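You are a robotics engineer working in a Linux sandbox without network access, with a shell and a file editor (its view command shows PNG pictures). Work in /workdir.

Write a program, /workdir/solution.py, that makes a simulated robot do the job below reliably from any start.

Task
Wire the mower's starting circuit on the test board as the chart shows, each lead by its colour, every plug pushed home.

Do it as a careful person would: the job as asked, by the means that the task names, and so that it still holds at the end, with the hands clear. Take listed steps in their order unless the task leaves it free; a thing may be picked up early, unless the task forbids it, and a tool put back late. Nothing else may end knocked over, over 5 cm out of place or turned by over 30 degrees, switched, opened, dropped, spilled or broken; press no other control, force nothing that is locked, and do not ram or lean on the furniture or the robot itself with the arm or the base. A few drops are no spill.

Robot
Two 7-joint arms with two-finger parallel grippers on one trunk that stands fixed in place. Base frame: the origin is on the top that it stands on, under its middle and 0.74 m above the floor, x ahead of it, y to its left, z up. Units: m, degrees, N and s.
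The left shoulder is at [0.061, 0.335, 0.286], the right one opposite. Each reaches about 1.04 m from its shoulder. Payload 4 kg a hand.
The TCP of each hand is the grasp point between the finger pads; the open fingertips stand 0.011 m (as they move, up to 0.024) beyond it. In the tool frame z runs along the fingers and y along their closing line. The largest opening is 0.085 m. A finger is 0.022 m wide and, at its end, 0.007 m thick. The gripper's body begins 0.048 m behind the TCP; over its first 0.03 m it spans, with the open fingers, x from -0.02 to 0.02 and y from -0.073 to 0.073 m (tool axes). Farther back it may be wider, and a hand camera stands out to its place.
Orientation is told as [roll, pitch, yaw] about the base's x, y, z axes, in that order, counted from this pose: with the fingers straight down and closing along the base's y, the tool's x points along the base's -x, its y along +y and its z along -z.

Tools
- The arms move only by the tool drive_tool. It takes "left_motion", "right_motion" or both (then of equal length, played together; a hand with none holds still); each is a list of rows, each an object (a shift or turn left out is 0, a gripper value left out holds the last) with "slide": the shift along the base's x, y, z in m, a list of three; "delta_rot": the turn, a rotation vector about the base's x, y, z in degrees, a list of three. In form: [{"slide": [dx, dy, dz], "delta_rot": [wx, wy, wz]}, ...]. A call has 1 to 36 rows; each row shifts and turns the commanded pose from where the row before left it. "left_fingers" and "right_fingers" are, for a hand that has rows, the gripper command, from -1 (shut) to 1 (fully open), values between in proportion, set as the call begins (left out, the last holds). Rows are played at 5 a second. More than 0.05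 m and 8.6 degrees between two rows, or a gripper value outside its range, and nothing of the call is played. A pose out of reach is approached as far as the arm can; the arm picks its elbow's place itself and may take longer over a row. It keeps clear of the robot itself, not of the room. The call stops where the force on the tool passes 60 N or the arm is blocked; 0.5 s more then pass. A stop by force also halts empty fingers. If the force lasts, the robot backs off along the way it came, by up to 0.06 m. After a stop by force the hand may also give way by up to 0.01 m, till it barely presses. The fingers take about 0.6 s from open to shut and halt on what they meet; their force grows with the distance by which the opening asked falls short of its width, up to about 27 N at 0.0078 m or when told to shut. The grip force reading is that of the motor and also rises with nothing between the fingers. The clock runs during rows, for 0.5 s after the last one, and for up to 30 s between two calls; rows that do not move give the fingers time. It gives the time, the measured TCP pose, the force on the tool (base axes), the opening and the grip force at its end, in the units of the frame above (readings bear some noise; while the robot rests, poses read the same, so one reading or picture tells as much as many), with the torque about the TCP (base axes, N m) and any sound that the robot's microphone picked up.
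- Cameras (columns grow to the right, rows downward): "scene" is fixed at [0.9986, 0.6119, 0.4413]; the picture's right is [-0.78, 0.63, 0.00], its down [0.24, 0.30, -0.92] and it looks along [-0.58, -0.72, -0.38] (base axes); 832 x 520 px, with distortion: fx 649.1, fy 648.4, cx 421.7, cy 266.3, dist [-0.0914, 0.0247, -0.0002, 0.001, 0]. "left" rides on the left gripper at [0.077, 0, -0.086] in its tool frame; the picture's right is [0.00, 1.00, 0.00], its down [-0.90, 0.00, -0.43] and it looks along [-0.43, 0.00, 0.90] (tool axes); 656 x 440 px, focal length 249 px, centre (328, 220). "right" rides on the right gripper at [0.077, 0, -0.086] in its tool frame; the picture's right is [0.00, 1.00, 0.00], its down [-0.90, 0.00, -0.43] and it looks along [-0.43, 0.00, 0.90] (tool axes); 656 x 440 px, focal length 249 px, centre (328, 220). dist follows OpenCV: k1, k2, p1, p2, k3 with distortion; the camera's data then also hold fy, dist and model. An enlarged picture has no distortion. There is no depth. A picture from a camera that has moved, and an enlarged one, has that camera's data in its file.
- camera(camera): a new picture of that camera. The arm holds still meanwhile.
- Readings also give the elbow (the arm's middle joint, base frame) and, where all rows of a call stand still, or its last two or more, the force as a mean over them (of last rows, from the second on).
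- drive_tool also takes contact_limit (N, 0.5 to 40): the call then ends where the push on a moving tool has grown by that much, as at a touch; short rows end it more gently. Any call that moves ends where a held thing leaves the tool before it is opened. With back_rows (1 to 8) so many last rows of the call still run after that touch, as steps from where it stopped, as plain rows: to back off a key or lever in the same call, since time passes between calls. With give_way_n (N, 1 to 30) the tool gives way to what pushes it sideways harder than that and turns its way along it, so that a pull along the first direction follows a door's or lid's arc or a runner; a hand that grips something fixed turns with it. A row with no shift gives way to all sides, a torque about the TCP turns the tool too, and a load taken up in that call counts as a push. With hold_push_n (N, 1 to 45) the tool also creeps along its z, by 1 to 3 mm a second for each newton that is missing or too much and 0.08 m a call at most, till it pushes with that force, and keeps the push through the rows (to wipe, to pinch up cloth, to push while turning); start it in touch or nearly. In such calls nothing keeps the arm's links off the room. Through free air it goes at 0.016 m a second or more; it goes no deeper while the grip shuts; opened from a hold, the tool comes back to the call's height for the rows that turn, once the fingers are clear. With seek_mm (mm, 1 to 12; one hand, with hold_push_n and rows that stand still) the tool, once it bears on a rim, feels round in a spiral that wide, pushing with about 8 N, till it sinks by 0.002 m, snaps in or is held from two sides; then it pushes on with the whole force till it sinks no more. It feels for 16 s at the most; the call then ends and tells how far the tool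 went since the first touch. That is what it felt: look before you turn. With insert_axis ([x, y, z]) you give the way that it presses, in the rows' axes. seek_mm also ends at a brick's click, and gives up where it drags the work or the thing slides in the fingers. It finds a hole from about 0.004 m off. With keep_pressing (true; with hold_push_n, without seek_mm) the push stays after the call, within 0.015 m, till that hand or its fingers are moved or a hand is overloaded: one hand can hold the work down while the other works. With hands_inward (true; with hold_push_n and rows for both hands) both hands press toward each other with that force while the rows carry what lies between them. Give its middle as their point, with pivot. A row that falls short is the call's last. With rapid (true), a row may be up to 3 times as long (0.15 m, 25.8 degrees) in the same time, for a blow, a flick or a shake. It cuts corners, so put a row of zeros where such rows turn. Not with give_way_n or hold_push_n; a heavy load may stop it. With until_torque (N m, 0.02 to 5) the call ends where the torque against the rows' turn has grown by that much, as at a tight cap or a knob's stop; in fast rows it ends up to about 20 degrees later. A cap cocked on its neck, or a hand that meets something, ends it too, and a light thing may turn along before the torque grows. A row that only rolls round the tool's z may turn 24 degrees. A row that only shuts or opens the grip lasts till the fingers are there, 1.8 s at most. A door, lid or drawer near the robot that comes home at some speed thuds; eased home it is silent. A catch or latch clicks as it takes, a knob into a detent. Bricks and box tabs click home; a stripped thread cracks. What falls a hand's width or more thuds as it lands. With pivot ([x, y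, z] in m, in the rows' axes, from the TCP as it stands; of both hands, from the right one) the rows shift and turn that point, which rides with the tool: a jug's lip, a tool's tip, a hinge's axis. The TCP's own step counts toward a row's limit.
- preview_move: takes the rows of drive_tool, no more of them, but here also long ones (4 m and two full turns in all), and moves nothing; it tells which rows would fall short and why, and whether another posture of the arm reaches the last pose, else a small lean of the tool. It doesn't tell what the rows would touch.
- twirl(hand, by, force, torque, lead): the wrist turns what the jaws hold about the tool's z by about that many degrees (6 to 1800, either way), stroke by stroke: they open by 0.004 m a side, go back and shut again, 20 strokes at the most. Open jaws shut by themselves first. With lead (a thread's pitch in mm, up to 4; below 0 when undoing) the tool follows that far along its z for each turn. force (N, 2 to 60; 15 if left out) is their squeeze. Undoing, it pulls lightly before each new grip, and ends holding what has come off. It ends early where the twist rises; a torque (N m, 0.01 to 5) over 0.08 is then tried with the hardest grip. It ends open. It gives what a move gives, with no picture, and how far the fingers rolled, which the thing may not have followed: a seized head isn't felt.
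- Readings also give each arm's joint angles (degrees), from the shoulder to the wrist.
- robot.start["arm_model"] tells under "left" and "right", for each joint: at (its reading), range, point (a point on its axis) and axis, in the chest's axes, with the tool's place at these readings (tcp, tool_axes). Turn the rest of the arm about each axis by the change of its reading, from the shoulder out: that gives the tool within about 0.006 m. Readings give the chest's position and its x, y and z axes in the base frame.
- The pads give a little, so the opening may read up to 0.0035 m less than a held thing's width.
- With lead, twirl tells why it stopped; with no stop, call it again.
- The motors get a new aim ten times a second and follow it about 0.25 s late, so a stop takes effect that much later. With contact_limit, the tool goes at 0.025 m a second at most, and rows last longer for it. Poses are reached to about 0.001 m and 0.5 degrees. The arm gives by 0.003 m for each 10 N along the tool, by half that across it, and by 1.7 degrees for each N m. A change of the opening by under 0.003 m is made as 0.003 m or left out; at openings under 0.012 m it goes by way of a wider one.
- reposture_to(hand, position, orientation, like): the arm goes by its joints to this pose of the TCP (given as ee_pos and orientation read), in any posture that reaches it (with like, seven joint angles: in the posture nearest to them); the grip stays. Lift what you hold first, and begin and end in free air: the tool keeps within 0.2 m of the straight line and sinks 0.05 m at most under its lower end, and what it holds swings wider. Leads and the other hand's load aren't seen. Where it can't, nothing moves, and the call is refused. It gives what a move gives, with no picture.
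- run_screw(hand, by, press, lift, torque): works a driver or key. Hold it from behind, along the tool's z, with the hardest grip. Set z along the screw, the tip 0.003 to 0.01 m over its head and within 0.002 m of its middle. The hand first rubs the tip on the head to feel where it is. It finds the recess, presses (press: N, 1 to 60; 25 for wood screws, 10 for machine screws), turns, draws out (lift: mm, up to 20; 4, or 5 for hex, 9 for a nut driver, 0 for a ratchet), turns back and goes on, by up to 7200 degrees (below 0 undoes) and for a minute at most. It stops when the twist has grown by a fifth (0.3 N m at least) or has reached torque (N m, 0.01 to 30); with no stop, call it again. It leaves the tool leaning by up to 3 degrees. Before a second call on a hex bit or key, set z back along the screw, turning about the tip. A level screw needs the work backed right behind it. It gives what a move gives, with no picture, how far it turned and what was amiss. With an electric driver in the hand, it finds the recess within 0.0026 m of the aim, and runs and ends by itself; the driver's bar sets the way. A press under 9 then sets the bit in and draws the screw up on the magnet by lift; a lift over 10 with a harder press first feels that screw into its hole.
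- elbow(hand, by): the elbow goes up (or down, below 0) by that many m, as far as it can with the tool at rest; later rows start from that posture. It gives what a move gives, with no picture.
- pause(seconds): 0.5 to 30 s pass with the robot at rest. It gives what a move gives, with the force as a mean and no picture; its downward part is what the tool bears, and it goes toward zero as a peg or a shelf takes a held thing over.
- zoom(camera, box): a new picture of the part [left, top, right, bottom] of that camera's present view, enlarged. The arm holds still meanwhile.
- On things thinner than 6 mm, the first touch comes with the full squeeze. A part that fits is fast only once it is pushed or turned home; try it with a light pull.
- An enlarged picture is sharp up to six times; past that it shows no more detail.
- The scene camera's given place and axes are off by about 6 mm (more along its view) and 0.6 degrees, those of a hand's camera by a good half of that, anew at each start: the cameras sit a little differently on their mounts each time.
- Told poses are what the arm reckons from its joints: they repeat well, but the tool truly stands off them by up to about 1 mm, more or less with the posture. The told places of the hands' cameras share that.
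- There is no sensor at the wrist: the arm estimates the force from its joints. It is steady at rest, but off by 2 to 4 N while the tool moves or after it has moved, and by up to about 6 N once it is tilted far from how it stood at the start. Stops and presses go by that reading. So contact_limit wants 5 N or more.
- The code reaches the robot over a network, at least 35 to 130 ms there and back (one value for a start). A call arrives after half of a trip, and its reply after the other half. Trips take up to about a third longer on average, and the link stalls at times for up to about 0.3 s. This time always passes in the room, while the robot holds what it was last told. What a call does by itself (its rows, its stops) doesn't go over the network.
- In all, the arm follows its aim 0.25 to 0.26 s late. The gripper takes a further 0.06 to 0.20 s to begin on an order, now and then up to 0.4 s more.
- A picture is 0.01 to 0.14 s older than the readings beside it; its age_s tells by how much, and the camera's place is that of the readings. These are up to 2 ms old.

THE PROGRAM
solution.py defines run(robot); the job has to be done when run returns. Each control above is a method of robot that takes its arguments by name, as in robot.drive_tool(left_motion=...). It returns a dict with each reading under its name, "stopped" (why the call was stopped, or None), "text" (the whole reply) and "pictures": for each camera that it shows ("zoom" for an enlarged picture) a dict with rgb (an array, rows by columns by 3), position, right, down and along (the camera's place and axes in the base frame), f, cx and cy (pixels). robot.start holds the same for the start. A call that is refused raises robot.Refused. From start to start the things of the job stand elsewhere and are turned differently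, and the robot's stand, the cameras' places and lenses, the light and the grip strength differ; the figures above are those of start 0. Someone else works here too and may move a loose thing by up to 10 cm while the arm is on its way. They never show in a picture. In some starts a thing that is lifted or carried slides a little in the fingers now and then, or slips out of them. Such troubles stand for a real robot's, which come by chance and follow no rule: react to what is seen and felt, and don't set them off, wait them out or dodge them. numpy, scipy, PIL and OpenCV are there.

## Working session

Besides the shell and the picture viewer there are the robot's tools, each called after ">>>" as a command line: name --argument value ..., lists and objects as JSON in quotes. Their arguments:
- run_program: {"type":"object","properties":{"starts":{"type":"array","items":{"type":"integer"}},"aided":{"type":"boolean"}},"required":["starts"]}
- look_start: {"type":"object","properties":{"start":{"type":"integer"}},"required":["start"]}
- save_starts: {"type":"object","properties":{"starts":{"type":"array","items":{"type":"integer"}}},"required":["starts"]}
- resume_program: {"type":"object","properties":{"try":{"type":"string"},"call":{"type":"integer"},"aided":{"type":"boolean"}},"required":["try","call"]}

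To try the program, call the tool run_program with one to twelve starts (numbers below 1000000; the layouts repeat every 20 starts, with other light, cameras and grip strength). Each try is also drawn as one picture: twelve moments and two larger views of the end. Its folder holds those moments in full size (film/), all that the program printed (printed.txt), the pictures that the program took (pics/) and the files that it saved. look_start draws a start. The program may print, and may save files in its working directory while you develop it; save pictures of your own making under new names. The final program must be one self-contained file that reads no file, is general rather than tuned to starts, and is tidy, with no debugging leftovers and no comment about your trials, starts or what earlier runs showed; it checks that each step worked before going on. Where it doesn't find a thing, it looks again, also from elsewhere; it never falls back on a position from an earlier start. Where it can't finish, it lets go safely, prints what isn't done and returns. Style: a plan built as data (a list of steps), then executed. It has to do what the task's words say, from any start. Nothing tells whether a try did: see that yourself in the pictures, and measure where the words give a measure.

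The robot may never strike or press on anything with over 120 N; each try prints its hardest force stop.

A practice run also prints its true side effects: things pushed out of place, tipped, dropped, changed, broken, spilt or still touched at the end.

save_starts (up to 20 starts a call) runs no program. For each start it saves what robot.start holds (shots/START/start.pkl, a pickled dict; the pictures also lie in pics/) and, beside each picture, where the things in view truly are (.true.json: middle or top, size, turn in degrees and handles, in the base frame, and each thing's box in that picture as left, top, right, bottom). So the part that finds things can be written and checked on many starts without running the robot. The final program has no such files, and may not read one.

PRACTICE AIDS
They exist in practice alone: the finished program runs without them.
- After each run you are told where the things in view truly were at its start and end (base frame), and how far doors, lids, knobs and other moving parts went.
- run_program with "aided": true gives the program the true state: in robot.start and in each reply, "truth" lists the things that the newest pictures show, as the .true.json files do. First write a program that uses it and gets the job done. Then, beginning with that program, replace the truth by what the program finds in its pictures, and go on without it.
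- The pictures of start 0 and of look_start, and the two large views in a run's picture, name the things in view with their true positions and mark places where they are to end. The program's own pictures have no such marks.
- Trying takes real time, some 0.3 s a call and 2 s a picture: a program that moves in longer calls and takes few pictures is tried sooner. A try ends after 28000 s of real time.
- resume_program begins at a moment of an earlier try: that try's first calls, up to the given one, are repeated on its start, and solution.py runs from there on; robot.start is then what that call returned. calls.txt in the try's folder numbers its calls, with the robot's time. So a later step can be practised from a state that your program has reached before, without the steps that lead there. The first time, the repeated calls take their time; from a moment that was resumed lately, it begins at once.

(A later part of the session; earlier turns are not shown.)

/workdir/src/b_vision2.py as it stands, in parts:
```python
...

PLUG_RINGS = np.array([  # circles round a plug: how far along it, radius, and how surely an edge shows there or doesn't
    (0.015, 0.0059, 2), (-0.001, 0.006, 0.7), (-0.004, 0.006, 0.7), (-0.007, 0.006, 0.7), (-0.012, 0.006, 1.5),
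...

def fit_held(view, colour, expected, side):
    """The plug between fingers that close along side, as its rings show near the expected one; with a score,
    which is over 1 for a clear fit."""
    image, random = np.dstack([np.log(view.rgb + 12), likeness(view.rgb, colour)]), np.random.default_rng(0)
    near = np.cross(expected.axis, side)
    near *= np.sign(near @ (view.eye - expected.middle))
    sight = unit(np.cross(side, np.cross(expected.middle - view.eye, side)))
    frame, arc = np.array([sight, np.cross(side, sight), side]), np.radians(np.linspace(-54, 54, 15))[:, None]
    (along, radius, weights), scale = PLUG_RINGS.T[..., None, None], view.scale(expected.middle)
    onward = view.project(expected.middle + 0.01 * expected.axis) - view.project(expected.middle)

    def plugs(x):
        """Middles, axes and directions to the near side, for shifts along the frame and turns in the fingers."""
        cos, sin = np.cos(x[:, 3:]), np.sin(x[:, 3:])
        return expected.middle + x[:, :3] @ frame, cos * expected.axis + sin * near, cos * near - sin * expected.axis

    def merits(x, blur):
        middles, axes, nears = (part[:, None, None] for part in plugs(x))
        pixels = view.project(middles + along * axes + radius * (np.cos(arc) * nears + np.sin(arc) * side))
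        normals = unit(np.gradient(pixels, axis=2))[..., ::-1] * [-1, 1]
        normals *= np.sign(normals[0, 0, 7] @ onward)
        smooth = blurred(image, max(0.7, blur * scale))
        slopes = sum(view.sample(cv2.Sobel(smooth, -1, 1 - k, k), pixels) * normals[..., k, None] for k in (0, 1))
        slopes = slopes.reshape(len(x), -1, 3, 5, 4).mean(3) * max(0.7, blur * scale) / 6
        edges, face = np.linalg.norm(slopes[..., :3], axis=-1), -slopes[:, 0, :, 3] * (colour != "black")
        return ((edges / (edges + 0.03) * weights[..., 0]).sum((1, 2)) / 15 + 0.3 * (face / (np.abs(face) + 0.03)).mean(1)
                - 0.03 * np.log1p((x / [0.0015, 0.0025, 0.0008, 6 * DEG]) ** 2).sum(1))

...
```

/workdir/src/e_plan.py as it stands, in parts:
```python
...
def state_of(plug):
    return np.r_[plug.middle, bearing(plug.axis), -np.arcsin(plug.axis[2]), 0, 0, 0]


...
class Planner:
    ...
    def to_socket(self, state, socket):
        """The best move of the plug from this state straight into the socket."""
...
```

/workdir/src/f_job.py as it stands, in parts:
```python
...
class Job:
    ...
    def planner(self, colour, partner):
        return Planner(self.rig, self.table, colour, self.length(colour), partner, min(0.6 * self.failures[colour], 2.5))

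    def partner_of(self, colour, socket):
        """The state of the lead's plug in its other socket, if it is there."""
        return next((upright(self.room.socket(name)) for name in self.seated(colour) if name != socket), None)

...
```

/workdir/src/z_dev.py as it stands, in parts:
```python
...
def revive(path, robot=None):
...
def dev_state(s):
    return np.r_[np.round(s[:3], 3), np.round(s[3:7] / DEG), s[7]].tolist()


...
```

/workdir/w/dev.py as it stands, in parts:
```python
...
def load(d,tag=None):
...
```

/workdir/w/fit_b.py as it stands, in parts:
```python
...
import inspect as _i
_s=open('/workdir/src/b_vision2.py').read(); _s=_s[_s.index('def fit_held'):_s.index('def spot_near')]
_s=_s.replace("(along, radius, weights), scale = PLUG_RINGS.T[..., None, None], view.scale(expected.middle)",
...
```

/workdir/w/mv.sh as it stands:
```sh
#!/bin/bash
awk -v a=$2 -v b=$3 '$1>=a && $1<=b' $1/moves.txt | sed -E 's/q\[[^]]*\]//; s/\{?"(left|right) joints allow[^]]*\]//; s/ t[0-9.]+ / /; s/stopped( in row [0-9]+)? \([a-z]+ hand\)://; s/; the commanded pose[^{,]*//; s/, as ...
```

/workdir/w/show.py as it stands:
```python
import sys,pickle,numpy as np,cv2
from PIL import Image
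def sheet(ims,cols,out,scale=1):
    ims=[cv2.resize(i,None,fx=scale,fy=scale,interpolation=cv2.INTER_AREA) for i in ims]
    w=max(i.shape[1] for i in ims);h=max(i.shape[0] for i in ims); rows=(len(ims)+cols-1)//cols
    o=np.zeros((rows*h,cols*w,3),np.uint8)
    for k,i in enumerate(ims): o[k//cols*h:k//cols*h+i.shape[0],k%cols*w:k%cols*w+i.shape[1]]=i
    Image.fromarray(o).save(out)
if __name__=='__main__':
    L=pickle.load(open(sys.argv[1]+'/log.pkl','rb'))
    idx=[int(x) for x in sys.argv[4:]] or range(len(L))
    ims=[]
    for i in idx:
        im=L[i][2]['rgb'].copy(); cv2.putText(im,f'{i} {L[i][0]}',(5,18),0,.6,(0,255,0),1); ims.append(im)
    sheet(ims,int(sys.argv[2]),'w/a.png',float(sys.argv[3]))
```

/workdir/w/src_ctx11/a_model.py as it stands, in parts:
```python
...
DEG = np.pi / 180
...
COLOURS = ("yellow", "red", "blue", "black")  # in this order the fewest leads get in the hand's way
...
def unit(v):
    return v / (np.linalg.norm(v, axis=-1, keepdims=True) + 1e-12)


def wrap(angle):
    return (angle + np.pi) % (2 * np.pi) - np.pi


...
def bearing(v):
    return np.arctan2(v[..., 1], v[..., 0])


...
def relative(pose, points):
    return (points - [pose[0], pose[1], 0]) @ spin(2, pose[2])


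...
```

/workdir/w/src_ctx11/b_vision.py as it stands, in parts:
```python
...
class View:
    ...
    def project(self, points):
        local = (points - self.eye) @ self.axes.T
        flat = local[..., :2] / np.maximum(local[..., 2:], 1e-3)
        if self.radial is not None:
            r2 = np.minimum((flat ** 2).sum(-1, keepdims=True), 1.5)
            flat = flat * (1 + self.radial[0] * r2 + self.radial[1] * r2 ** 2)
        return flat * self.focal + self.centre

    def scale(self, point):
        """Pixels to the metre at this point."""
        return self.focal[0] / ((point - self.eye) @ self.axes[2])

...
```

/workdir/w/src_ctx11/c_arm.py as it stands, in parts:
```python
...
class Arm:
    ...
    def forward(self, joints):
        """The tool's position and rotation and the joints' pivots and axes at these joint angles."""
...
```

```bash
cd /workdir; ls runs/040_start709/state_* runs/023_start409/state_* | tr '\n' ' '; cat > w/t50.py <<'E'
import sys,time,os
os.chdir('/workdir/w')
exec(open('/workdir/w/dev.py').read().split("if __name__")[0])
note=lambda *a:None
best=pickle.load(open('/workdir/w/cps.pkl','rb'))
best[9]='runs/040_start709/state_300.pkl' if 9 not in best else best[9]
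part=int(sys.argv[1])
for k in sorted(best):
    if k%2!=part: continue
    _,job=revive('/workdir/'+best[k]); room=job.room; room.plugged=set()
    for colour in COLOURS:
        plugs=job.sightings[colour]
        names=job.wiring[colour]
        if len(plugs)==2:
            loc=[relative(room.board,p.middle) for p in plugs]
            order=np.argsort([abs(l[1]) for l in loc])
            s=f"{k:2} {colour:6}"
            for i in order:
                p=plugs[i]; mate=plugs[1-i]
                s+=f" | ({loc[i][0]*1000:4.0f},{loc[i][1]*1000:4.0f}) y{bearing(p.axis)/DEG:4.0f}"
                for name in names:
                    if 'switch' in name or 'motor -' in name or 'IN' in name: continue
                    m=job.planner(colour,state_of(mate)).to_socket(state_of(p),name)
                    s+=f" {name.split()[1]:4} {m.cost:4.1f}"+(f"{m.hand[0]}{wrap(m.states[-1][3])/DEG:4.0f}" if m.hand else "     ")
            print(s,flush=True)
        room.plugged|=set(names)
E
export OMP_NUM_THREADS=1; (python3 w/t50.py 0 > w/o0.txt & python3 w/t50.py 1 > w/o1.txt; wait); cat w/o0.txt w/o1.txt | sort -k2,2 -k1,1n
```

```text
runs/023_start409/state_0.pkl runs/023_start409/state_10.pkl runs/023_start409/state_115.pkl runs/023_start409/state_156.pkl runs/023_start409/state_16.pkl runs/023_start409/state_168.pkl runs/023_start409/state_2.pkl runs/023_start409/state_203.pkl runs/023_start409/state_27.pkl runs/023_start409/state_278.pkl runs/023_start409/state_331.pkl runs/023_start409/state_362.pkl runs/023_start409/state_41.pkl runs/023_start409/state_410.pkl runs/023_start409/state_430.pkl runs/023_start409/state_471.pkl runs/023_start409/state_561.pkl runs/023_start409/state_618.pkl runs/023_start409/state_633.pkl runs/023_start409/state_644.pkl runs/023_start409/state_666.pkl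 runs/023_start409/state_67.pkl runs/023_start409/state_685.pkl runs/023_start409/state_705.pkl runs/023_start409/state_747.pkl runs/023_start409/state_760.pkl runs/023_start409/state_794.pkl runs/023_start409/state_805.pkl runs/023_start409/state_807.pkl runs/040_start709/state_0.pkl runs/040_start709/state_129.pkl runs/040_start709/state_13.pkl runs/040_start709/state_170.pkl runs/040_start709/state_184.pkl runs/040_start709/state_2.pkl runs/040_start709/state_218.pkl runs/040_start709/state_260.pkl runs/040_start709/state_300.pkl runs/040_start709/state_331.pkl runs/040_start709/state_35.pkl runs/040_start709/state_384.pkl runs/040_start709/state_426.pkl runs/040_start709/state_450.pkl runs/040_start709/state_507.pkl runs/040_start709/state_539.pkl runs/040_start709/state_55.pkl runs/040_start709/state_595.pkl runs/040_start709/state_618.pkl runs/040_start709/state_660.pkl runs/040_start709/state_699.pkl runs/040_start709/state_712.pkl runs/040_start709/state_721.pkl runs/040_start709/state_722.pkl runs/040_start709/state_80.pkl runs/040_start709/state_9.pkl  0 black  | ( 125,-257) y  -6 -     2.3r-105 | ( 117,-305) y  -6 -     2.1r -90
 1 black  | (  15,-283) y -16 -     3.1r -30 | (   3,-327) y -16 -     3.1r-105
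 2 black  | ( -30,-257) y  37 -     1.2r  15 | (  -2,-295) y  36 -     1.2r  15
 3 black  | ( 111,-238) y  16 -     2.4r  30 | ( 126,-285) y  16 -     2.4r -90
 4 black  | ( 142,-271) y  -7 -     2.3r-105 | ( 136,-318) y  -7 -     2.1r -90
 5 black  | ( 161,-221) y -13 -     2.0r  15 | ( 151,-267) y -13 -     1.9r-105
 6 black  | ( 124,-246) y  -0 -     1.8r  15 | ( 122,-294) y   1 -     1.8r  30
 7 black  | ( 144,-300) y  31 -     1.8r  30 | ( 169,-341) y  31 -     1.7r  30
 8 black  | ( 158,-189) y   9 -     2.0r  15 | ( 163,-236) y   7 -     2.1r  15
 9 black  | (  27,-267) y  -8 -     1.7r  15 | (  21,-315) y  -7 -     1.4r  15
10 black  | (  18,-252) y -21 -     inf      | (  -1,-296) y -22 -     1.5r  15
11 black  | (  63,-257) y  18 -     2.9r-105 | (  77,-303) y  18 -     2.4r  30
12 black  | (  12,-246) y   6 -     2.8l  30 | (  18,-291) y   7 -     1.4l  30
13 black  | ( 109,-268) y  -4 -     2.4r-105 | ( 103,-314) y  -7 -     2.2r -90
14 black  | ( 151,-259) y  -1 -     1.7r  30 | ( 150,-307) y  -0 -     1.8r  30
15 black  | ( 136,-256) y  30 -     1.7r  30 | ( 160,-298) y  31 -     1.8r  30
16 black  | (  67,-244) y  -7 -     2.2r  30 | (  59,-291) y -10 -     1.9r  30
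17 black  | ( 140,-251) y  33 -     1.7r  30 | ( 166,-291) y  33 -     1.8r  30
18 black  | ( 111,-260) y -13 -     1.8r  15 | (  97,-306) y -17 -     2.0r  30
19 black  | ( 129,-292) y   6 -     1.5r  30 | ( 134,-340) y   7 -     1.7r  30
 0 blue   | (  16, 241) y  -3 OUT   1.7r -30 +     2.3r -45 | (  21, 288) y  -4 OUT   1.6r -15 +     2.1r -45
 1 blue   | (  70, 273) y  -4 OUT   1.6r -15 +     2.4r -60 | (  73, 320) y  -4 OUT   1.5r -15 +     2.2r -60
 2 blue   | ( 152, 169) y -17 OUT   inf      +     inf      | ( 166, 215) y -17 OUT   2.4l  60 +     4.0r -45
 3 blue   | (  39, 258) y -12 OUT   1.4r -15 +     2.2r -60 | (  48, 305) y -12 OUT   1.4r -15 +     2.0r -60
 4 blue   | ( 152, 190) y  17 OUT   2.2l  60 +     2.4r -45 | ( 136, 234) y  19 OUT   2.0l  75 +     2.0r -45
 5 blue   | (  10, 247) y   2 +     6.5l  60 OUT   3.1l  30 | (   8, 295) y   2 +     5.5l  75 OUT   2.3l  30
 6 blue   | (  35, 258) y   2 OUT   2.6l  30 +     6.4l  60 | (  33, 305) y   2 OUT   2.2l  30 +     5.6l  75
 7 blue   | (   8, 239) y   6 OUT   inf      +     inf      | (   3, 287) y   6 OUT   2.7l  45 +     5.8l  60
 8 blue   | (  86, 265) y -12 OUT   2.5l  15 +     6.1l  75 | (  96, 312) y -12 OUT   2.3l  15 +     4.8r -45
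10 blue   | (  70, 235) y  -1 OUT   3.8l  15 +     7.0l  90 | (  71, 283) y  -1 OUT   2.3l  30 +     5.5l  75
11 blue   | ( 160, 262) y -12 OUT   2.2r -15 +     2.3r -60 | ( 170, 309) y -12 OUT   2.2r -15 +     2.3r -60
12 blue   | ( 162, 164) y   7 OUT   2.2l  75 +     5.4l  45 | ( 155, 211) y   8 OUT   1.9l  90 +     2.4r -45
13 blue   | (  -8, 332) y  -7 OUT   2.6r -15 +     3.8r -45 | (  -2, 380) y  -8 OUT   1.7r -15 +     3.0r -45
14 blue   | ( -11, 334) y  16 OUT   2.2l  30 +     6.4l  75 | ( -25, 381) y  16 OUT   1.9l  30 +     5.9l  75
15 blue   | ( 134, 256) y  37 OUT   2.4l  45 +     3.8r -45 | ( 104, 294) y  37 OUT   1.9l 105 +     3.7r -45
16 blue   | ( 139, 219) y  10 OUT   2.5l  45 +     4.1r -45 | ( 131, 266) y  10 OUT   2.1l  75 +     3.2r -45
17 blue   | (  24, 268) y  13 +     5.7l  75 OUT   1.8l  15 | (  13, 315) y  13 +     5.2l  75 OUT   1.8l  15
18 blue   | ( 143, 265) y  -9 OUT   2.5l   0 +     3.2r -45 | ( 150, 312) y  -9 OUT   2.4r -15 +     2.5r -60
19 blue   | ( 119, 264) y  23 +     5.8l  45 OUT   2.2l  15 | ( 100, 308) y  23 +     5.1l  75 OUT   2.2l  15
 0 red    | ( 109,-377) y  25 +     2.4r  60 | ( 129,-420) y  25 +     2.1r  60
 1 red    | (  72,-367) y  14 +     2.4r  75 | (  84,-414) y  14 +     2.0r  60
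 2 red    | (  52,-375) y  29 +     2.2r  30 | (  75,-417) y  29 +     2.0r  30
 3 red    | (  44,-369) y -20 +     2.8r -30 | (  34,-411) y -22 +     2.7r  75
 4 red    | ( 156,-356) y -13 +     2.5r  75 | ( 145,-403) y -13 +     2.3r  75
 5 red    | (  63,-379) y   6 +     2.1r  15 | (  69,-426) y   7 +     1.8r  15
 6 red    | (   8,-293) y   8 +     1.4r  30 | (  15,-341) y   8 +     1.2r  30
 7 red    | (  68,-350) y -12 +     1.8r  15 | (  58,-397) y -12 +     1.5r  15
 8 red    | (  25,-375) y  14 +     2.0r  15 | (  37,-421) y  14 +     1.7r  15
10 red    | (  85,-372) y -28 +     1.9r  15 | (  63,-414) y -28 +     1.7r  15
11 red    | ( 136,-374) y  14 +     2.5r  60 | ( 148,-420) y  14 +     2.1r  60
12 red    | ( 141,-381) y  14 +     2.9r 105 | ( 152,-427) y  14 +     2.5r  75
13 red    | (  52,-380) y -21 +     2.8r -30 | (  34,-424) y -22 +     2.6r  75
14 red    | (  65,-368) y -14 +     1.9r  15 | (  54,-415) y -13 +     1.6r  15
15 red    | (  10,-235) y   1 +     inf      | (  11,-283) y   1 +     1.4r  30
16 red    | (   1,-381) y   6 +     2.1r  15 | (   6,-428) y   6 +     1.7r  15
17 red    | (   3,-351) y  29 +     2.0r  15 | (  30,-398) y  30 +     1.7r  15
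18 red    | (  81,-372) y  27 +     2.2r  30 | ( 103,-415) y  27 +     1.9r  30
19 red    | (  38,-341) y  30 +     2.0r  30 | (  62,-383) y  31 +     1.7r  30
 0 yellow | (  42, 374) y   7 COIL  2.3r -15 | (  35, 422) y   7 COIL  2.1r -15
 1 yellow | (  95, 382) y   5 COIL  2.5r -30 | (  90, 430) y   5 COIL  2.5r -15
 2 yellow | (  60, 335) y -25 COIL  3.7l  45 | (  80, 378) y -25 COIL  2.8r -30
 3 yellow | (  63, 374) y  28 COIL  2.2r -15 | (  42, 416) y  27 COIL  2.0r -15
 4 yellow | (  81, 347) y   3 COIL  2.2r -30 | (  77, 395) y   5 COIL  1.9r -30
 5 yellow | ( 155, 256) y  27 COIL  2.9l  45 | ( 133, 299) y  27 COIL  2.5l  45
 6 yellow | ( 154, 387) y  10 COIL  3.3r -30 | ( 146, 434) y  10 COIL  2.9r -30
 7 yellow | (  24, 388) y -21 COIL  3.9r -15 | (  41, 433) y -21 COIL  2.9r -15
 8 yellow | (  16, 392) y   4 COIL  3.5l  45 | (  12, 440) y   4 COIL  3.2r -15
10 yellow | (  35, 412) y -19 COIL  3.7r -15 | (  51, 457) y -18 COIL  3.0r -15
11 yellow | (  -2, 341) y -35 COIL  2.4r -30 | (  25, 380) y -35 COIL  4.2l-120
12 yellow | ( -10, 376) y -29 COIL  4.5l-105 | (  13, 418) y -29 COIL  3.3l -90
13 yellow | ( 113, 411) y -31 COIL  3.8l-120 | ( 138, 452) y -31 COIL  3.4l-120
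14 yellow | ( 150, 375) y  22 COIL  3.3l  45 | ( 132, 419) y  22 COIL  3.0r -30
15 yellow | (  83, 394) y  13 COIL  2.9r -15 | (  72, 441) y  13 COIL  2.6r -15
16 yellow | (  95, 330) y -10 COIL  2.7r -30 | ( 104, 377) y -10 COIL  2.3r -30
17 yellow | ( 156, 322) y  -9 COIL  2.9r -45 | ( 163, 369) y  -9 COIL  2.5r -45
18 yellow | (  76, 408) y -30 COIL  3.3r -30 | (  99, 450) y -29 COIL  2.9r -30
19 yellow | ( 116, 400) y  -2 COIL  3.2r -30 | ( 118, 448) y  -2 COIL  2.8r -30
```

```bash
cd /workdir; cat w/pics.py; python3 - <<'E'
import pickle
for d in ['023_start402','019_start304','040_start709','023_start412','040_start707','040_start715','019_start310','023_start408']:
    with open('runs/'+d+'/log.pkl','rb') as f:
        out=[]
        while True:
            try: e=pickle.load(f)
            except EOFError: break
            if e['call']>100: break
            if 'search' in e['tag'] and e['tag'].startswith('search'): out.append(e['call'])
    print(d,out)
E
```

```text
import sys; sys.argv0=sys.argv; 
exec(open('/workdir/w/dev.py').read().split("if __name__")[0])
cols=int(sys.argv[1]); sc=float(sys.argv[2]); ims=[]
for a in sys.argv[3:]:
    r,cs=a.split(':'); d=glob.glob(f'/workdir/runs/{r}')[0] if '_' in r else sorted(glob.glob(f'/workdir/runs/*_start{r}'))[-1]
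    L=load(d)
    for c in cs.split(','):
        e=min(L,key=lambda e:abs(e['call']-int(c))); im=lab(e); cv2.putText(im,r,(5,45),0,.7,(0,255,0),2); ims.append(cv2.resize(im,(656,440)))
sheet(ims,cols,'/workdir/w/a.png',sc)
023_start402 [47, 48, 49, 50, 51, 59, 60, 61, 62, 63, 70, 71]
019_start304 [48, 49, 50, 51, 52, 63, 64, 65, 66, 67, 75, 76]
040_start709 [58, 59, 60, 61, 62, 72, 73, 74, 75, 76, 83, 84]
023_start412 [56, 57, 58, 59, 60, 73, 74, 75, 76, 77, 86, 87]
040_start707 [56, 57, 58, 59, 60, 70, 71, 72, 73, 74, 84, 85]
040_start715 [72, 73, 74, 75, 76, 87, 88, 89, 90, 91, 99, 100]
019_start310 [48, 49, 50, 51, 52, 61, 62, 63, 64, 65, 73, 74]
023_start408 [45, 46, 47, 48, 49, 57, 58, 59, 60, 61, 71, 72]
```

```bash
cd /workdir; python3 w/pics.py 2 1 023_start402:47 019_start304:48 040_start709:58 023_start412:56 040_start707:56 023_start408:45
```

```text
(no output)
```

View /workdir/w/a.png

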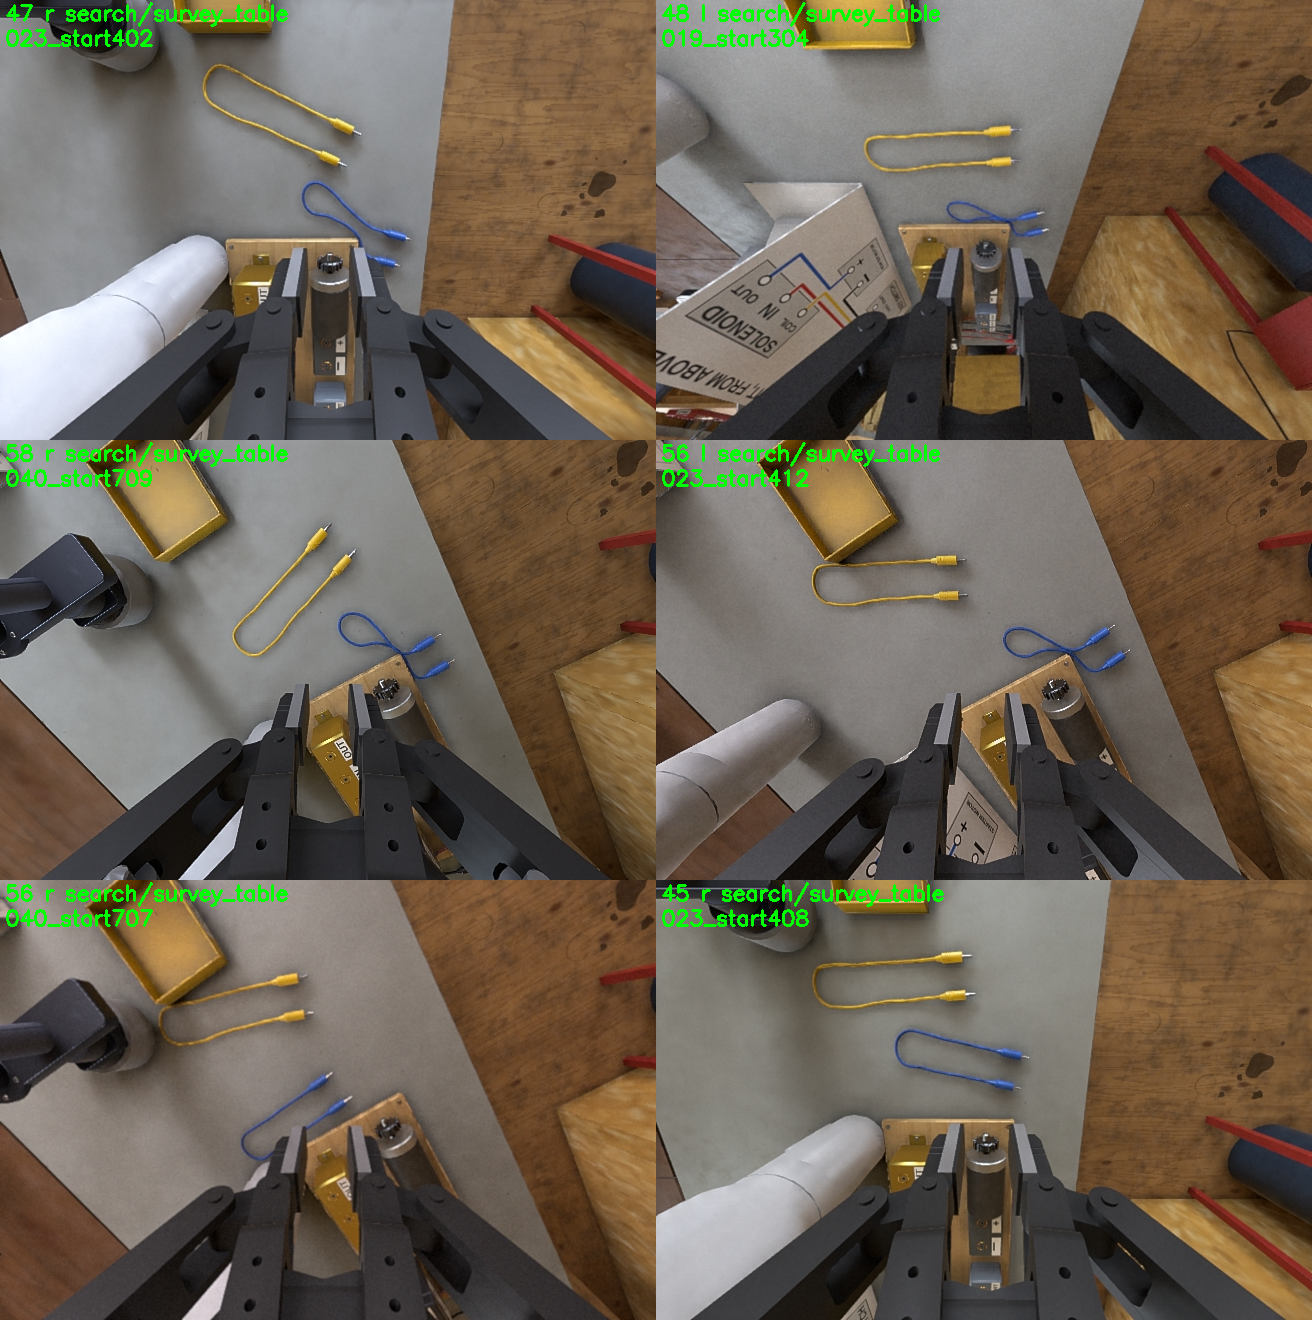

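```bash
cd /workdir; grep -h -B6 REFUSED runs/040_*/notes.txt runs/03[3-9]*/notes.txt runs/02[35]*/notes.txt | grep -E "REFUSED|move" | cut -c1-330 | tail -40
```

```text
[513 t858] move left 3.6 [0.223, -0.217, 0.006, -28.0, -2.0, 37.0, 180.0, 0.0] [0.266, -0.447, 0.074, 75.0, 90.0, 37.0, 180.0, 0.0]
[527 t882] REFUSED reposture_to reposture_to was refused: it found no way there; nothing moved
[175 t326] move right 4.8 [0.104, -0.185, 0.006, 167.0, 1.0, 48.0, 0.0, 0.0] [0.265, -0.538, 0.074, 270.0, 90.0, 48.0, 0.0, 0.0]
[191 t358] REFUSED reposture_to reposture_to was refused: it found no way there; nothing moved
[214 t402] move right 4.8 [0.103, -0.183, 0.006, 171.0, 1.0, 48.0, 0.0, 0.0] [0.265, -0.538, 0.074, 255.0, 90.0, 48.0, 0.0, 0.0]
[233 t438] REFUSED reposture_to reposture_to was refused: it found no way there; nothing moved
[251 t467] move right 5.3 [0.1, -0.179, 0.006, 160.0, -0.0, 48.0, 0.0, 0.0] [0.265, -0.538, 0.074, 255.0, 90.0, 48.0, 0.0, 0.0]
[266 t491] REFUSED reposture_to reposture_to was refused: it found no way there; nothing moved
```

```bash
cd /workdir; w/mv.sh runs/040_start717 184 193 230;  w/mv.sh runs/040_start709 520 529 230; cat > w/t51.py <<'E'
import sys,time,os
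os.chdir('/workdir/w')
exec(open('/workdir/w/dev.py').read().split("if __name__")[0])
note=lambda *a:None
import re
fs=sorted(glob.glob('/workdir/runs/040_start717/state_*.pkl'),key=lambda s:int(s.split('_')[-1][:-4])); print([f.split('_')[-1] for f in fs])
_,job=revive([f for f in fs if int(f.split('_')[-1][:-4])<=175][-1]); room=job.room
pl=job.planner('yellow',job.partner_of('yellow','switch START'))
m=pl.to_socket(np.r_[0.104,-0.185,0.006,167*DEG,0,0,0,0],'switch START')
print(m.cost,m.hand)
for s,q in zip(m.states,m.joints): print(dev_state(s),np.round(q/DEG), job.rig.arms[m.hand].forward(q)[0])
E
python3 w/t51.py
```

```text
184 drive right [0.1204, -0.1876, 0.0411] [0.4, 47.3, -13.3] F[-0.6, -1.1, 2.3] op 0.022 0.0    }
185 drive right [0.1207, -0.1876, 0.0262] [-0.1, 46.9, -13.7] F[-2.5, -0.4, 2.0] op 0.022 0.1    }
186 drive right [0.1207, -0.1875, 0.0261] [-0.1, 46.9, -13.7] F[-2.5, -0.2, 1.9] op 0.0117 38.3    }
187 drive right [0.1207, -0.1878, 0.0659] [-0.1, 46.9, -13.7] F[0.1, 0.1, -0.8] op 0.0117 37.8    }
189 repos right [0.1207, -0.197, 0.1577] [0.0, 34.6, 1.5] F[0.1, -0.5, 0.5] op 0.0117 38.2  [-0.  2. -2. -0.  2. -1. -3.]  
190 repos right [0.1459, -0.2612, 0.2323] [0.0, 21.9, 16.0] F[-0.7, -0.8, 0.7] op 0.0117 37.1  [ 1.  2. -1.  0.  1. -1. -3.]  
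192 drive right [0.1456, -0.2611, 0.2523] [0.0, 21.9, 16.0] F[-1.1, -1.6, -1.0] op 0.0117 38.4    }
193 repos right [0.1453, -0.2615, 0.2317] [0.0, 21.9, 16.1] F[-0.2, 0.4, 1.6] op 0.0117 38.2  [ 2.  2. -1. -0.  1. -1. -3.]  
521 drive left [0.2129, -0.2104, 0.0433] [0.0, -37.1, -27.8] F[-1.1, 0.5, 1.8] op 0.0217 0.1    }
522 drive left [0.2123, -0.2107, 0.0266] [0.0, -37.1, -27.8] F[-1.6, -1.6, 2.3] op 0.0217 0.1    }
523 drive left [0.2122, -0.2107, 0.0265] [0.0, -37.1, -27.3] F[-1.9, -1.5, 2.7] op 0.0119 34.5    }
524 drive left [0.2122, -0.2103, 0.0666] [0.0, -37.1, -27.3] F[-2.4, -1.1, 0.8] op 0.0119 34.6    }
526 repos left [0.2138, -0.2225, 0.1597] [0.1, -26.3, -12.9] F[-1.4, 0.0, 1.6] op 0.0119 35.0  [-0.  0.  0.  0. -0. -0.  0.]  
528 drive left [0.2136, -0.2218, 0.1788] [0.1, -26.2, -12.9] F[-2.1, -1.0, 0.9] op 0.0119 34.7    }
529 repos left [0.214, -0.2227, 0.1592] [0.1, -26.3, -13.0] F[-1.8, -0.7, 2.0] op 0.0119 34.9  [ 0. -0.  0.  0. -0. -0.  0.]  
['0.pkl', '2.pkl', '10.pkl', '24.pkl', '46.pkl', '66.pkl', '93.pkl', '124.pkl', '169.pkl', '204.pkl', '246.pkl', '279.pkl', '315.pkl', '332.pkl', '367.pkl', '415.pkl', '483.pkl', '504.pkl', '526.pkl', '547.pkl', '631.pkl', '691.pkl']
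4.243357603135179 right
[0.146, -0.159, 0.071, 167.0, 0.0, 48.0, 0.0, 0.0] [ -23.   69.  -69.  125. -153.  -58.  -78.] [ 0.1619 -0.1626  0.0899]
[0.138, -0.193, 0.071, 167.0, 0.0, 48.0, 0.0, 0.0] [ -23.   58.  -56.  128. -164.  -54.  -60.] [ 0.1539 -0.1968  0.09  ]
[0.104, -0.185, 0.046, 167.0, 0.0, 48.0, 0.0, 0.0] [ -19.   62.  -53.  134. -160.  -44.  -64.] [ 0.1198 -0.1889  0.065 ]
[0.104, -0.185, 0.006, 167.0, 0.0, 48.0, 0.0, 0.0] [ -17.   68.  -49.  133. -153.  -39.  -66.] [ 0.1198 -0.1889  0.025 ]
[0.104, -0.185, 0.046, 167.0, 0.0, 48.0, 0.0, 0.0] [ -19.   62.  -53.  134. -160.  -44.  -64.] [ 0.1198 -0.1889  0.065 ]
[0.11, -0.198, 0.136, 182.0, 13.0, 48.0, 0.0, 0.0] [ -23.   54.  -87.  132. -156.  -64.  -83.] [ 0.1215 -0.1974  0.158 ]
[0.14, -0.263, 0.208, 196.0, 26.0, 48.0, 0.0, 0.0] [ -43.   43. -112.  129. -160.  -82.  -68.] [ 0.146  -0.2615  0.2321]
[0.17, -0.329, 0.208, 211.0, 39.0, 48.0, 0.0, 0.0] [ -74.   41. -129.  134. -155.  -84.  -39.] [ 0.1705 -0.3284  0.2329]
[0.2, -0.394, 0.208, 226.0, 51.0, 48.0, 0.0, 0.0] [-107.   49. -134.  134. -147.  -81.    4.] [ 0.1963 -0.3979  0.2325]
[0.23, -0.46, 0.208, 241.0, 64.0, 48.0, 0.0, 0.0] [-121.   54. -116.  125. -146.  -77.   51.] [ 0.2245 -0.4688  0.2307]
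[0.26, -0.525, 0.158, 255.0, 77.0, 48.0, 0.0, 0.0] [-113.   55.  -83.  110. -153.  -73.   94.] [ 0.2555 -0.5399  0.1778]
[0.265, -0.538, 0.108, 270.0, 90.0, 48.0, 0.0, 0.0] [-101.   66.  -70.   97. -154.  -82.  113.] [ 0.2651 -0.557   0.1239]
[0.265, -0.538, 0.074, 270.0, 90.0, 48.0, 0.0, 0.0] [-101.   69.  -68.   98. -151.  -79.  114.] [ 0.2651 -0.557   0.0899]
```

```bash
cd /workdir; cat > w/pecks.py <<'E'
import glob,re,collections
H=collections.Counter(); rows=[]
for d in sorted(glob.glob('runs/0[2-9]*')):
    if int(d[5:8])<23: continue
    try: L=open(d+'/notes.txt').read().splitlines()
    except: continue
    seq=[]
    for l in L:
        r=re.sub(r'^\[\d+ t\d+\] +','',l)
        if r.startswith('peck'): seq.append(round(float(r.split('depth')[1]),1))
        elif r.startswith('swept'): seq.append('S')
        elif r.startswith(('pressed 22','pinch','TROUBLE','move')) and seq:
            n=sum(not isinstance(x,str) for x in seq); ok=not r.startswith('TROUBLE')
            H[(n,ok)]+=1
            if n>2 or not ok: rows.append((d[5:],l.split()[0],seq,r[:50] if not ok else 'ok'))
            seq=[]
print(sorted(H.items()))
for r in rows: print(*r)
E
python3 w/pecks.py
```

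```text
[((1, False), 1), ((1, True), 242), ((2, True), 13), ((4, True), 3), ((5, False), 2), ((5, True), 1), ((11, True), 1), ((14, False), 2)]
023_start409 [546 [3.2, 2.2, 2.3, 3.1] ok
025_start414 [746 [-1.4, -0.6, -1.1, -0.3, -0.2, -0.7, -1.4, -1.6, -1.5, 3.0, -1.6, -1.2, -1.5, -1.3] TROUBLE the hole of motor + wasn't found
025_start415 [637 [-0.0, -0.0, -0.5, 6.6] ok
025_start416 [328 [-0.8, -0.2, 0.2, 0.3, 7.2] ok
025_start419 [734 [0.6] TROUBLE its plug slipped out of the fingers
040_start606 [784 [-0.3, -0.2, 3.1, -0.3, 3.1] TROUBLE its plug slipped out of the fingers
040_start715 [385 [0.9, 0.2, -9.4, -2.8, -1.4, -8.5, 'S', -12.7, -2.5, -3.7, -0.2, 3.9] ok
040_start717 [483 [-4.4, -4.2, -4.3, -4.2, 2.0] TROUBLE its plug slipped out of the fingers
040_start718 [458 [-2.7, -16.2, -15.8, -16.2, -16.0, -15.9, 'S', -15.8, -15.8, -15.8, -16.4, -16.0, -16.3, -15.7, -15.9] TROUBLE the hole of motor + wasn't found
040_start718 [535 [-3.5, 1.2, -2.5, 2.1] ok
```

```bash
cd /workdir; cp -r src w/src_ctx13; python3 - <<'E'
p='src/b_vision2.py'; s=open(p).read()
a=s.index('PLUG_RINGS = '); b=s.index('def fit_held')
s=s[:a]+'''PLUG_ARCS = np.array([  # how far along a plug and round it, radius, and how surely an edge shows there or doesn't
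    (0.015, 0, 0.0059, 2), (-0.001, 0, 0.006, 0.7), (-0.004, 0, 0.006, 0.7), (-0.007, 0, 0.006, 0.7),
    (-0.012, 0, 0.006, 1.5), (-0.013, 0, 0.005, 1), (-0.013, 0, 0.004, 1), (-0.021, 0, 0.0027, 1),
    (-0.021, 0, 0.002, 0.5), (0.003, 0, 0.006, -1), (0.007, 0, 0.006, -1), (0.011, 0, 0.006, -1),
    (-0.0098, 0, 0.006, -1), (-0.0157, 0, 0.0036, -1), (-0.0183, 0, 0.0031, -1),
    (-0.013, 95, 0.005, 0.6), (-0.013, -95, 0.005, 0.6), (-0.021, 95, 0.0027, 0.4), (-0.021, -95, 0.0027, 0.4)])


'''+s[b:]
old=s[s.index("    frame, arc = np.array([sight"):s.index("    onward = view.project(expected.middle + 0.01")]
new='''    frame, scale = np.array([sight, np.cross(side, sight), side]), view.scale(expected.middle)
    along, around, radius, weights = PLUG_ARCS.T[..., None, None]
    arc = DEG * (around + np.where(around, 38, 54) * np.linspace(-1, 1, 15)[:, None])
    from_behind = np.clip(2 * unit(expected.middle - view.eye) @ expected.axis - 0.6, 0, 1)
    weights = weights * np.where(around, from_behind, 1) / (15 + 3.3 * from_behind)
'''
s=s.replace(old,new).replace("weights[..., 0]).sum((1, 2)) / 15 + 0.3","weights[..., 0]).sum((1, 2)) + 0.3")
open(p,'w').write(s)
E
echo "" > w/fit_c.py; cat w/held6.py w/held7.py; export OMP_NUM_THREADS=1; (python3 w/held6.py 0 c w/fit_c.py & python3 w/held6.py 1 c w/fit_c.py; wait); python3 w/held7.py base c
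```

```text
exec(open('/workdir/w/dev.py').read().split("if __name__")[0])
if len(sys.argv)>3: exec(open(sys.argv[3]).read())
H=pickle.load(open('/workdir/w/H2.pkl','rb')); part=int(sys.argv[1]); out=[]; t0=time.time()
for k,e in list(enumerate(H))[part::2]:
    if e['run']=='040_start718' and 364<e['call']<450: continue
    rnd=np.random.default_rng(k)
    e={**e,'picture':{**e['picture'],'rgb':cv2.imdecode(e['picture']['rgb'],1)}}; v=viewof(e); pos,R=e['pose']; side=R[:,1]
    u=unit(e['cands'].mean(0)); m=e['c']-0.004*u; m=m-side*((m-pos)@side)
    w=np.cross(side,u); th=rnd.normal()*3*DEG
    ex=Plug(0,m+rnd.normal()*0.001*w+rnd.normal()*0.001*u,u*np.cos(th)+w*np.sin(th))
    p=fit_held(v,e['colour'],ex,side)
    errs=[((p.middle+0.029*p.axis-e['c']-0.025*cu), np.cross(cu,p.axis)@side/DEG,cu) for cu in e['cands']]
    tip,da,cu=min(errs,key=lambda x:abs(x[1]))
    out.append((k,e['run'],e['call'],np.array([tip@cu,tip@np.cross(side,cu),tip@side])*1000,da,p.score,(u@v.axes[2]),e['colour']))
pickle.dump(out,open(f'/workdir/w/held_{sys.argv[2]}_{part}.pkl','wb')); print((time.time()-t0)/len(out))
import sys,pickle,numpy as np
for name in sys.argv[1:]:
    O=sum([pickle.load(open(f'/workdir/w/held_{name}_{p}.pkl','rb')) for p in (0,1)],[])
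    tip=np.array([o[3] for o in O]); da=np.array([o[4] for o in O]); sc=np.array([o[5] for o in O]); along=np.array([o[6] for o in O]); col=np.array([o[7] for o in O])
    bad=(np.abs(tip[:,1])>2.6)|(np.abs(da)>5)
    print(name,len(O),'bad',bad.sum(),'rms good',np.sqrt((tip[~bad]**2).mean(0)).round(2),'angle',np.sqrt((da[~bad]**2).mean()).round(2))
    for c in ('yellow','red','blue','black'):
        print('  ',c,'good score pct',np.percentile(sc[~bad&(col==c)],[1,5,25,50]).round(2),'bad',sorted([(round(float(s),2),round(float(a),2),int(d)) for s,a,d in zip(sc[bad&(col==c)],along[bad&(col==c)],da[bad&(col==c)])]))
0.727986402398958
0.7357948570854579
base 507 bad 23 rms good [1.02 0.78 0.54] angle 0.89
   yellow good score pct [1.01 1.06 1.2  1.25] bad [(0.86, -0.43, -3), (1.18, 0.83, -18)]
   red good score pct [0.84 0.99 1.18 1.25] bad [(0.53, -0.29, 12), (0.67, 0.83, 16), (0.83, 0.83, 6), (0.83, 0.83, 7), (0.84, 0.82, 6), (0.91, -0.08, 5), (1.1, 0.26, -5)]
   blue good score pct [0.84 0.97 1.15 1.24] bad [(0.7, 0.62, -9), (0.9, 0.88, 7), (1.04, 0.83, 8), (1.04, 0.85, -16), (1.07, 0.75, 26), (1.11, 0.88, 7), (1.2, -0.36, 2), (1.22, 0.65, 10), (1.24, 0.9, -9)]
   black good score pct [0.76 0.83 0.93 0.98] bad [(0.89, 0.74, -8), (0.89, 0.82, 0), (0.9, 0.74, -4), (0.94, 0.82, -8), (0.94, 0.82, -8)]
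c 507 bad 17 rms good [0.89 0.74 0.54] angle 0.85
   yellow good score pct [1.05 1.15 1.3  1.35] bad [(0.86, -0.43, -3)]
   red good score pct [0.87 1.04 1.22 1.32] bad [(0.53, -0.29, 12), (0.75, 0.83, 16), (0.86, 0.83, 6), (0.87, 0.82, 6), (0.9, 0.83, 6), (0.91, -0.08, 5), (1.1, 0.26, -5)]
   blue good score pct [0.83 1.   1.23 1.32] bad [(1.03, 0.81, -5), (1.04, 0.85, -4), (1.11, 0.75, 26), (1.14, 0.88, 7), (1.2, -0.36, 2), (1.28, 0.9, -9)]
   black good score pct [0.78 0.88 1.   1.06] bad [(0.93, 0.8, -5), (0.97, 0.82, -8), (0.99, 0.82, -9)]
```

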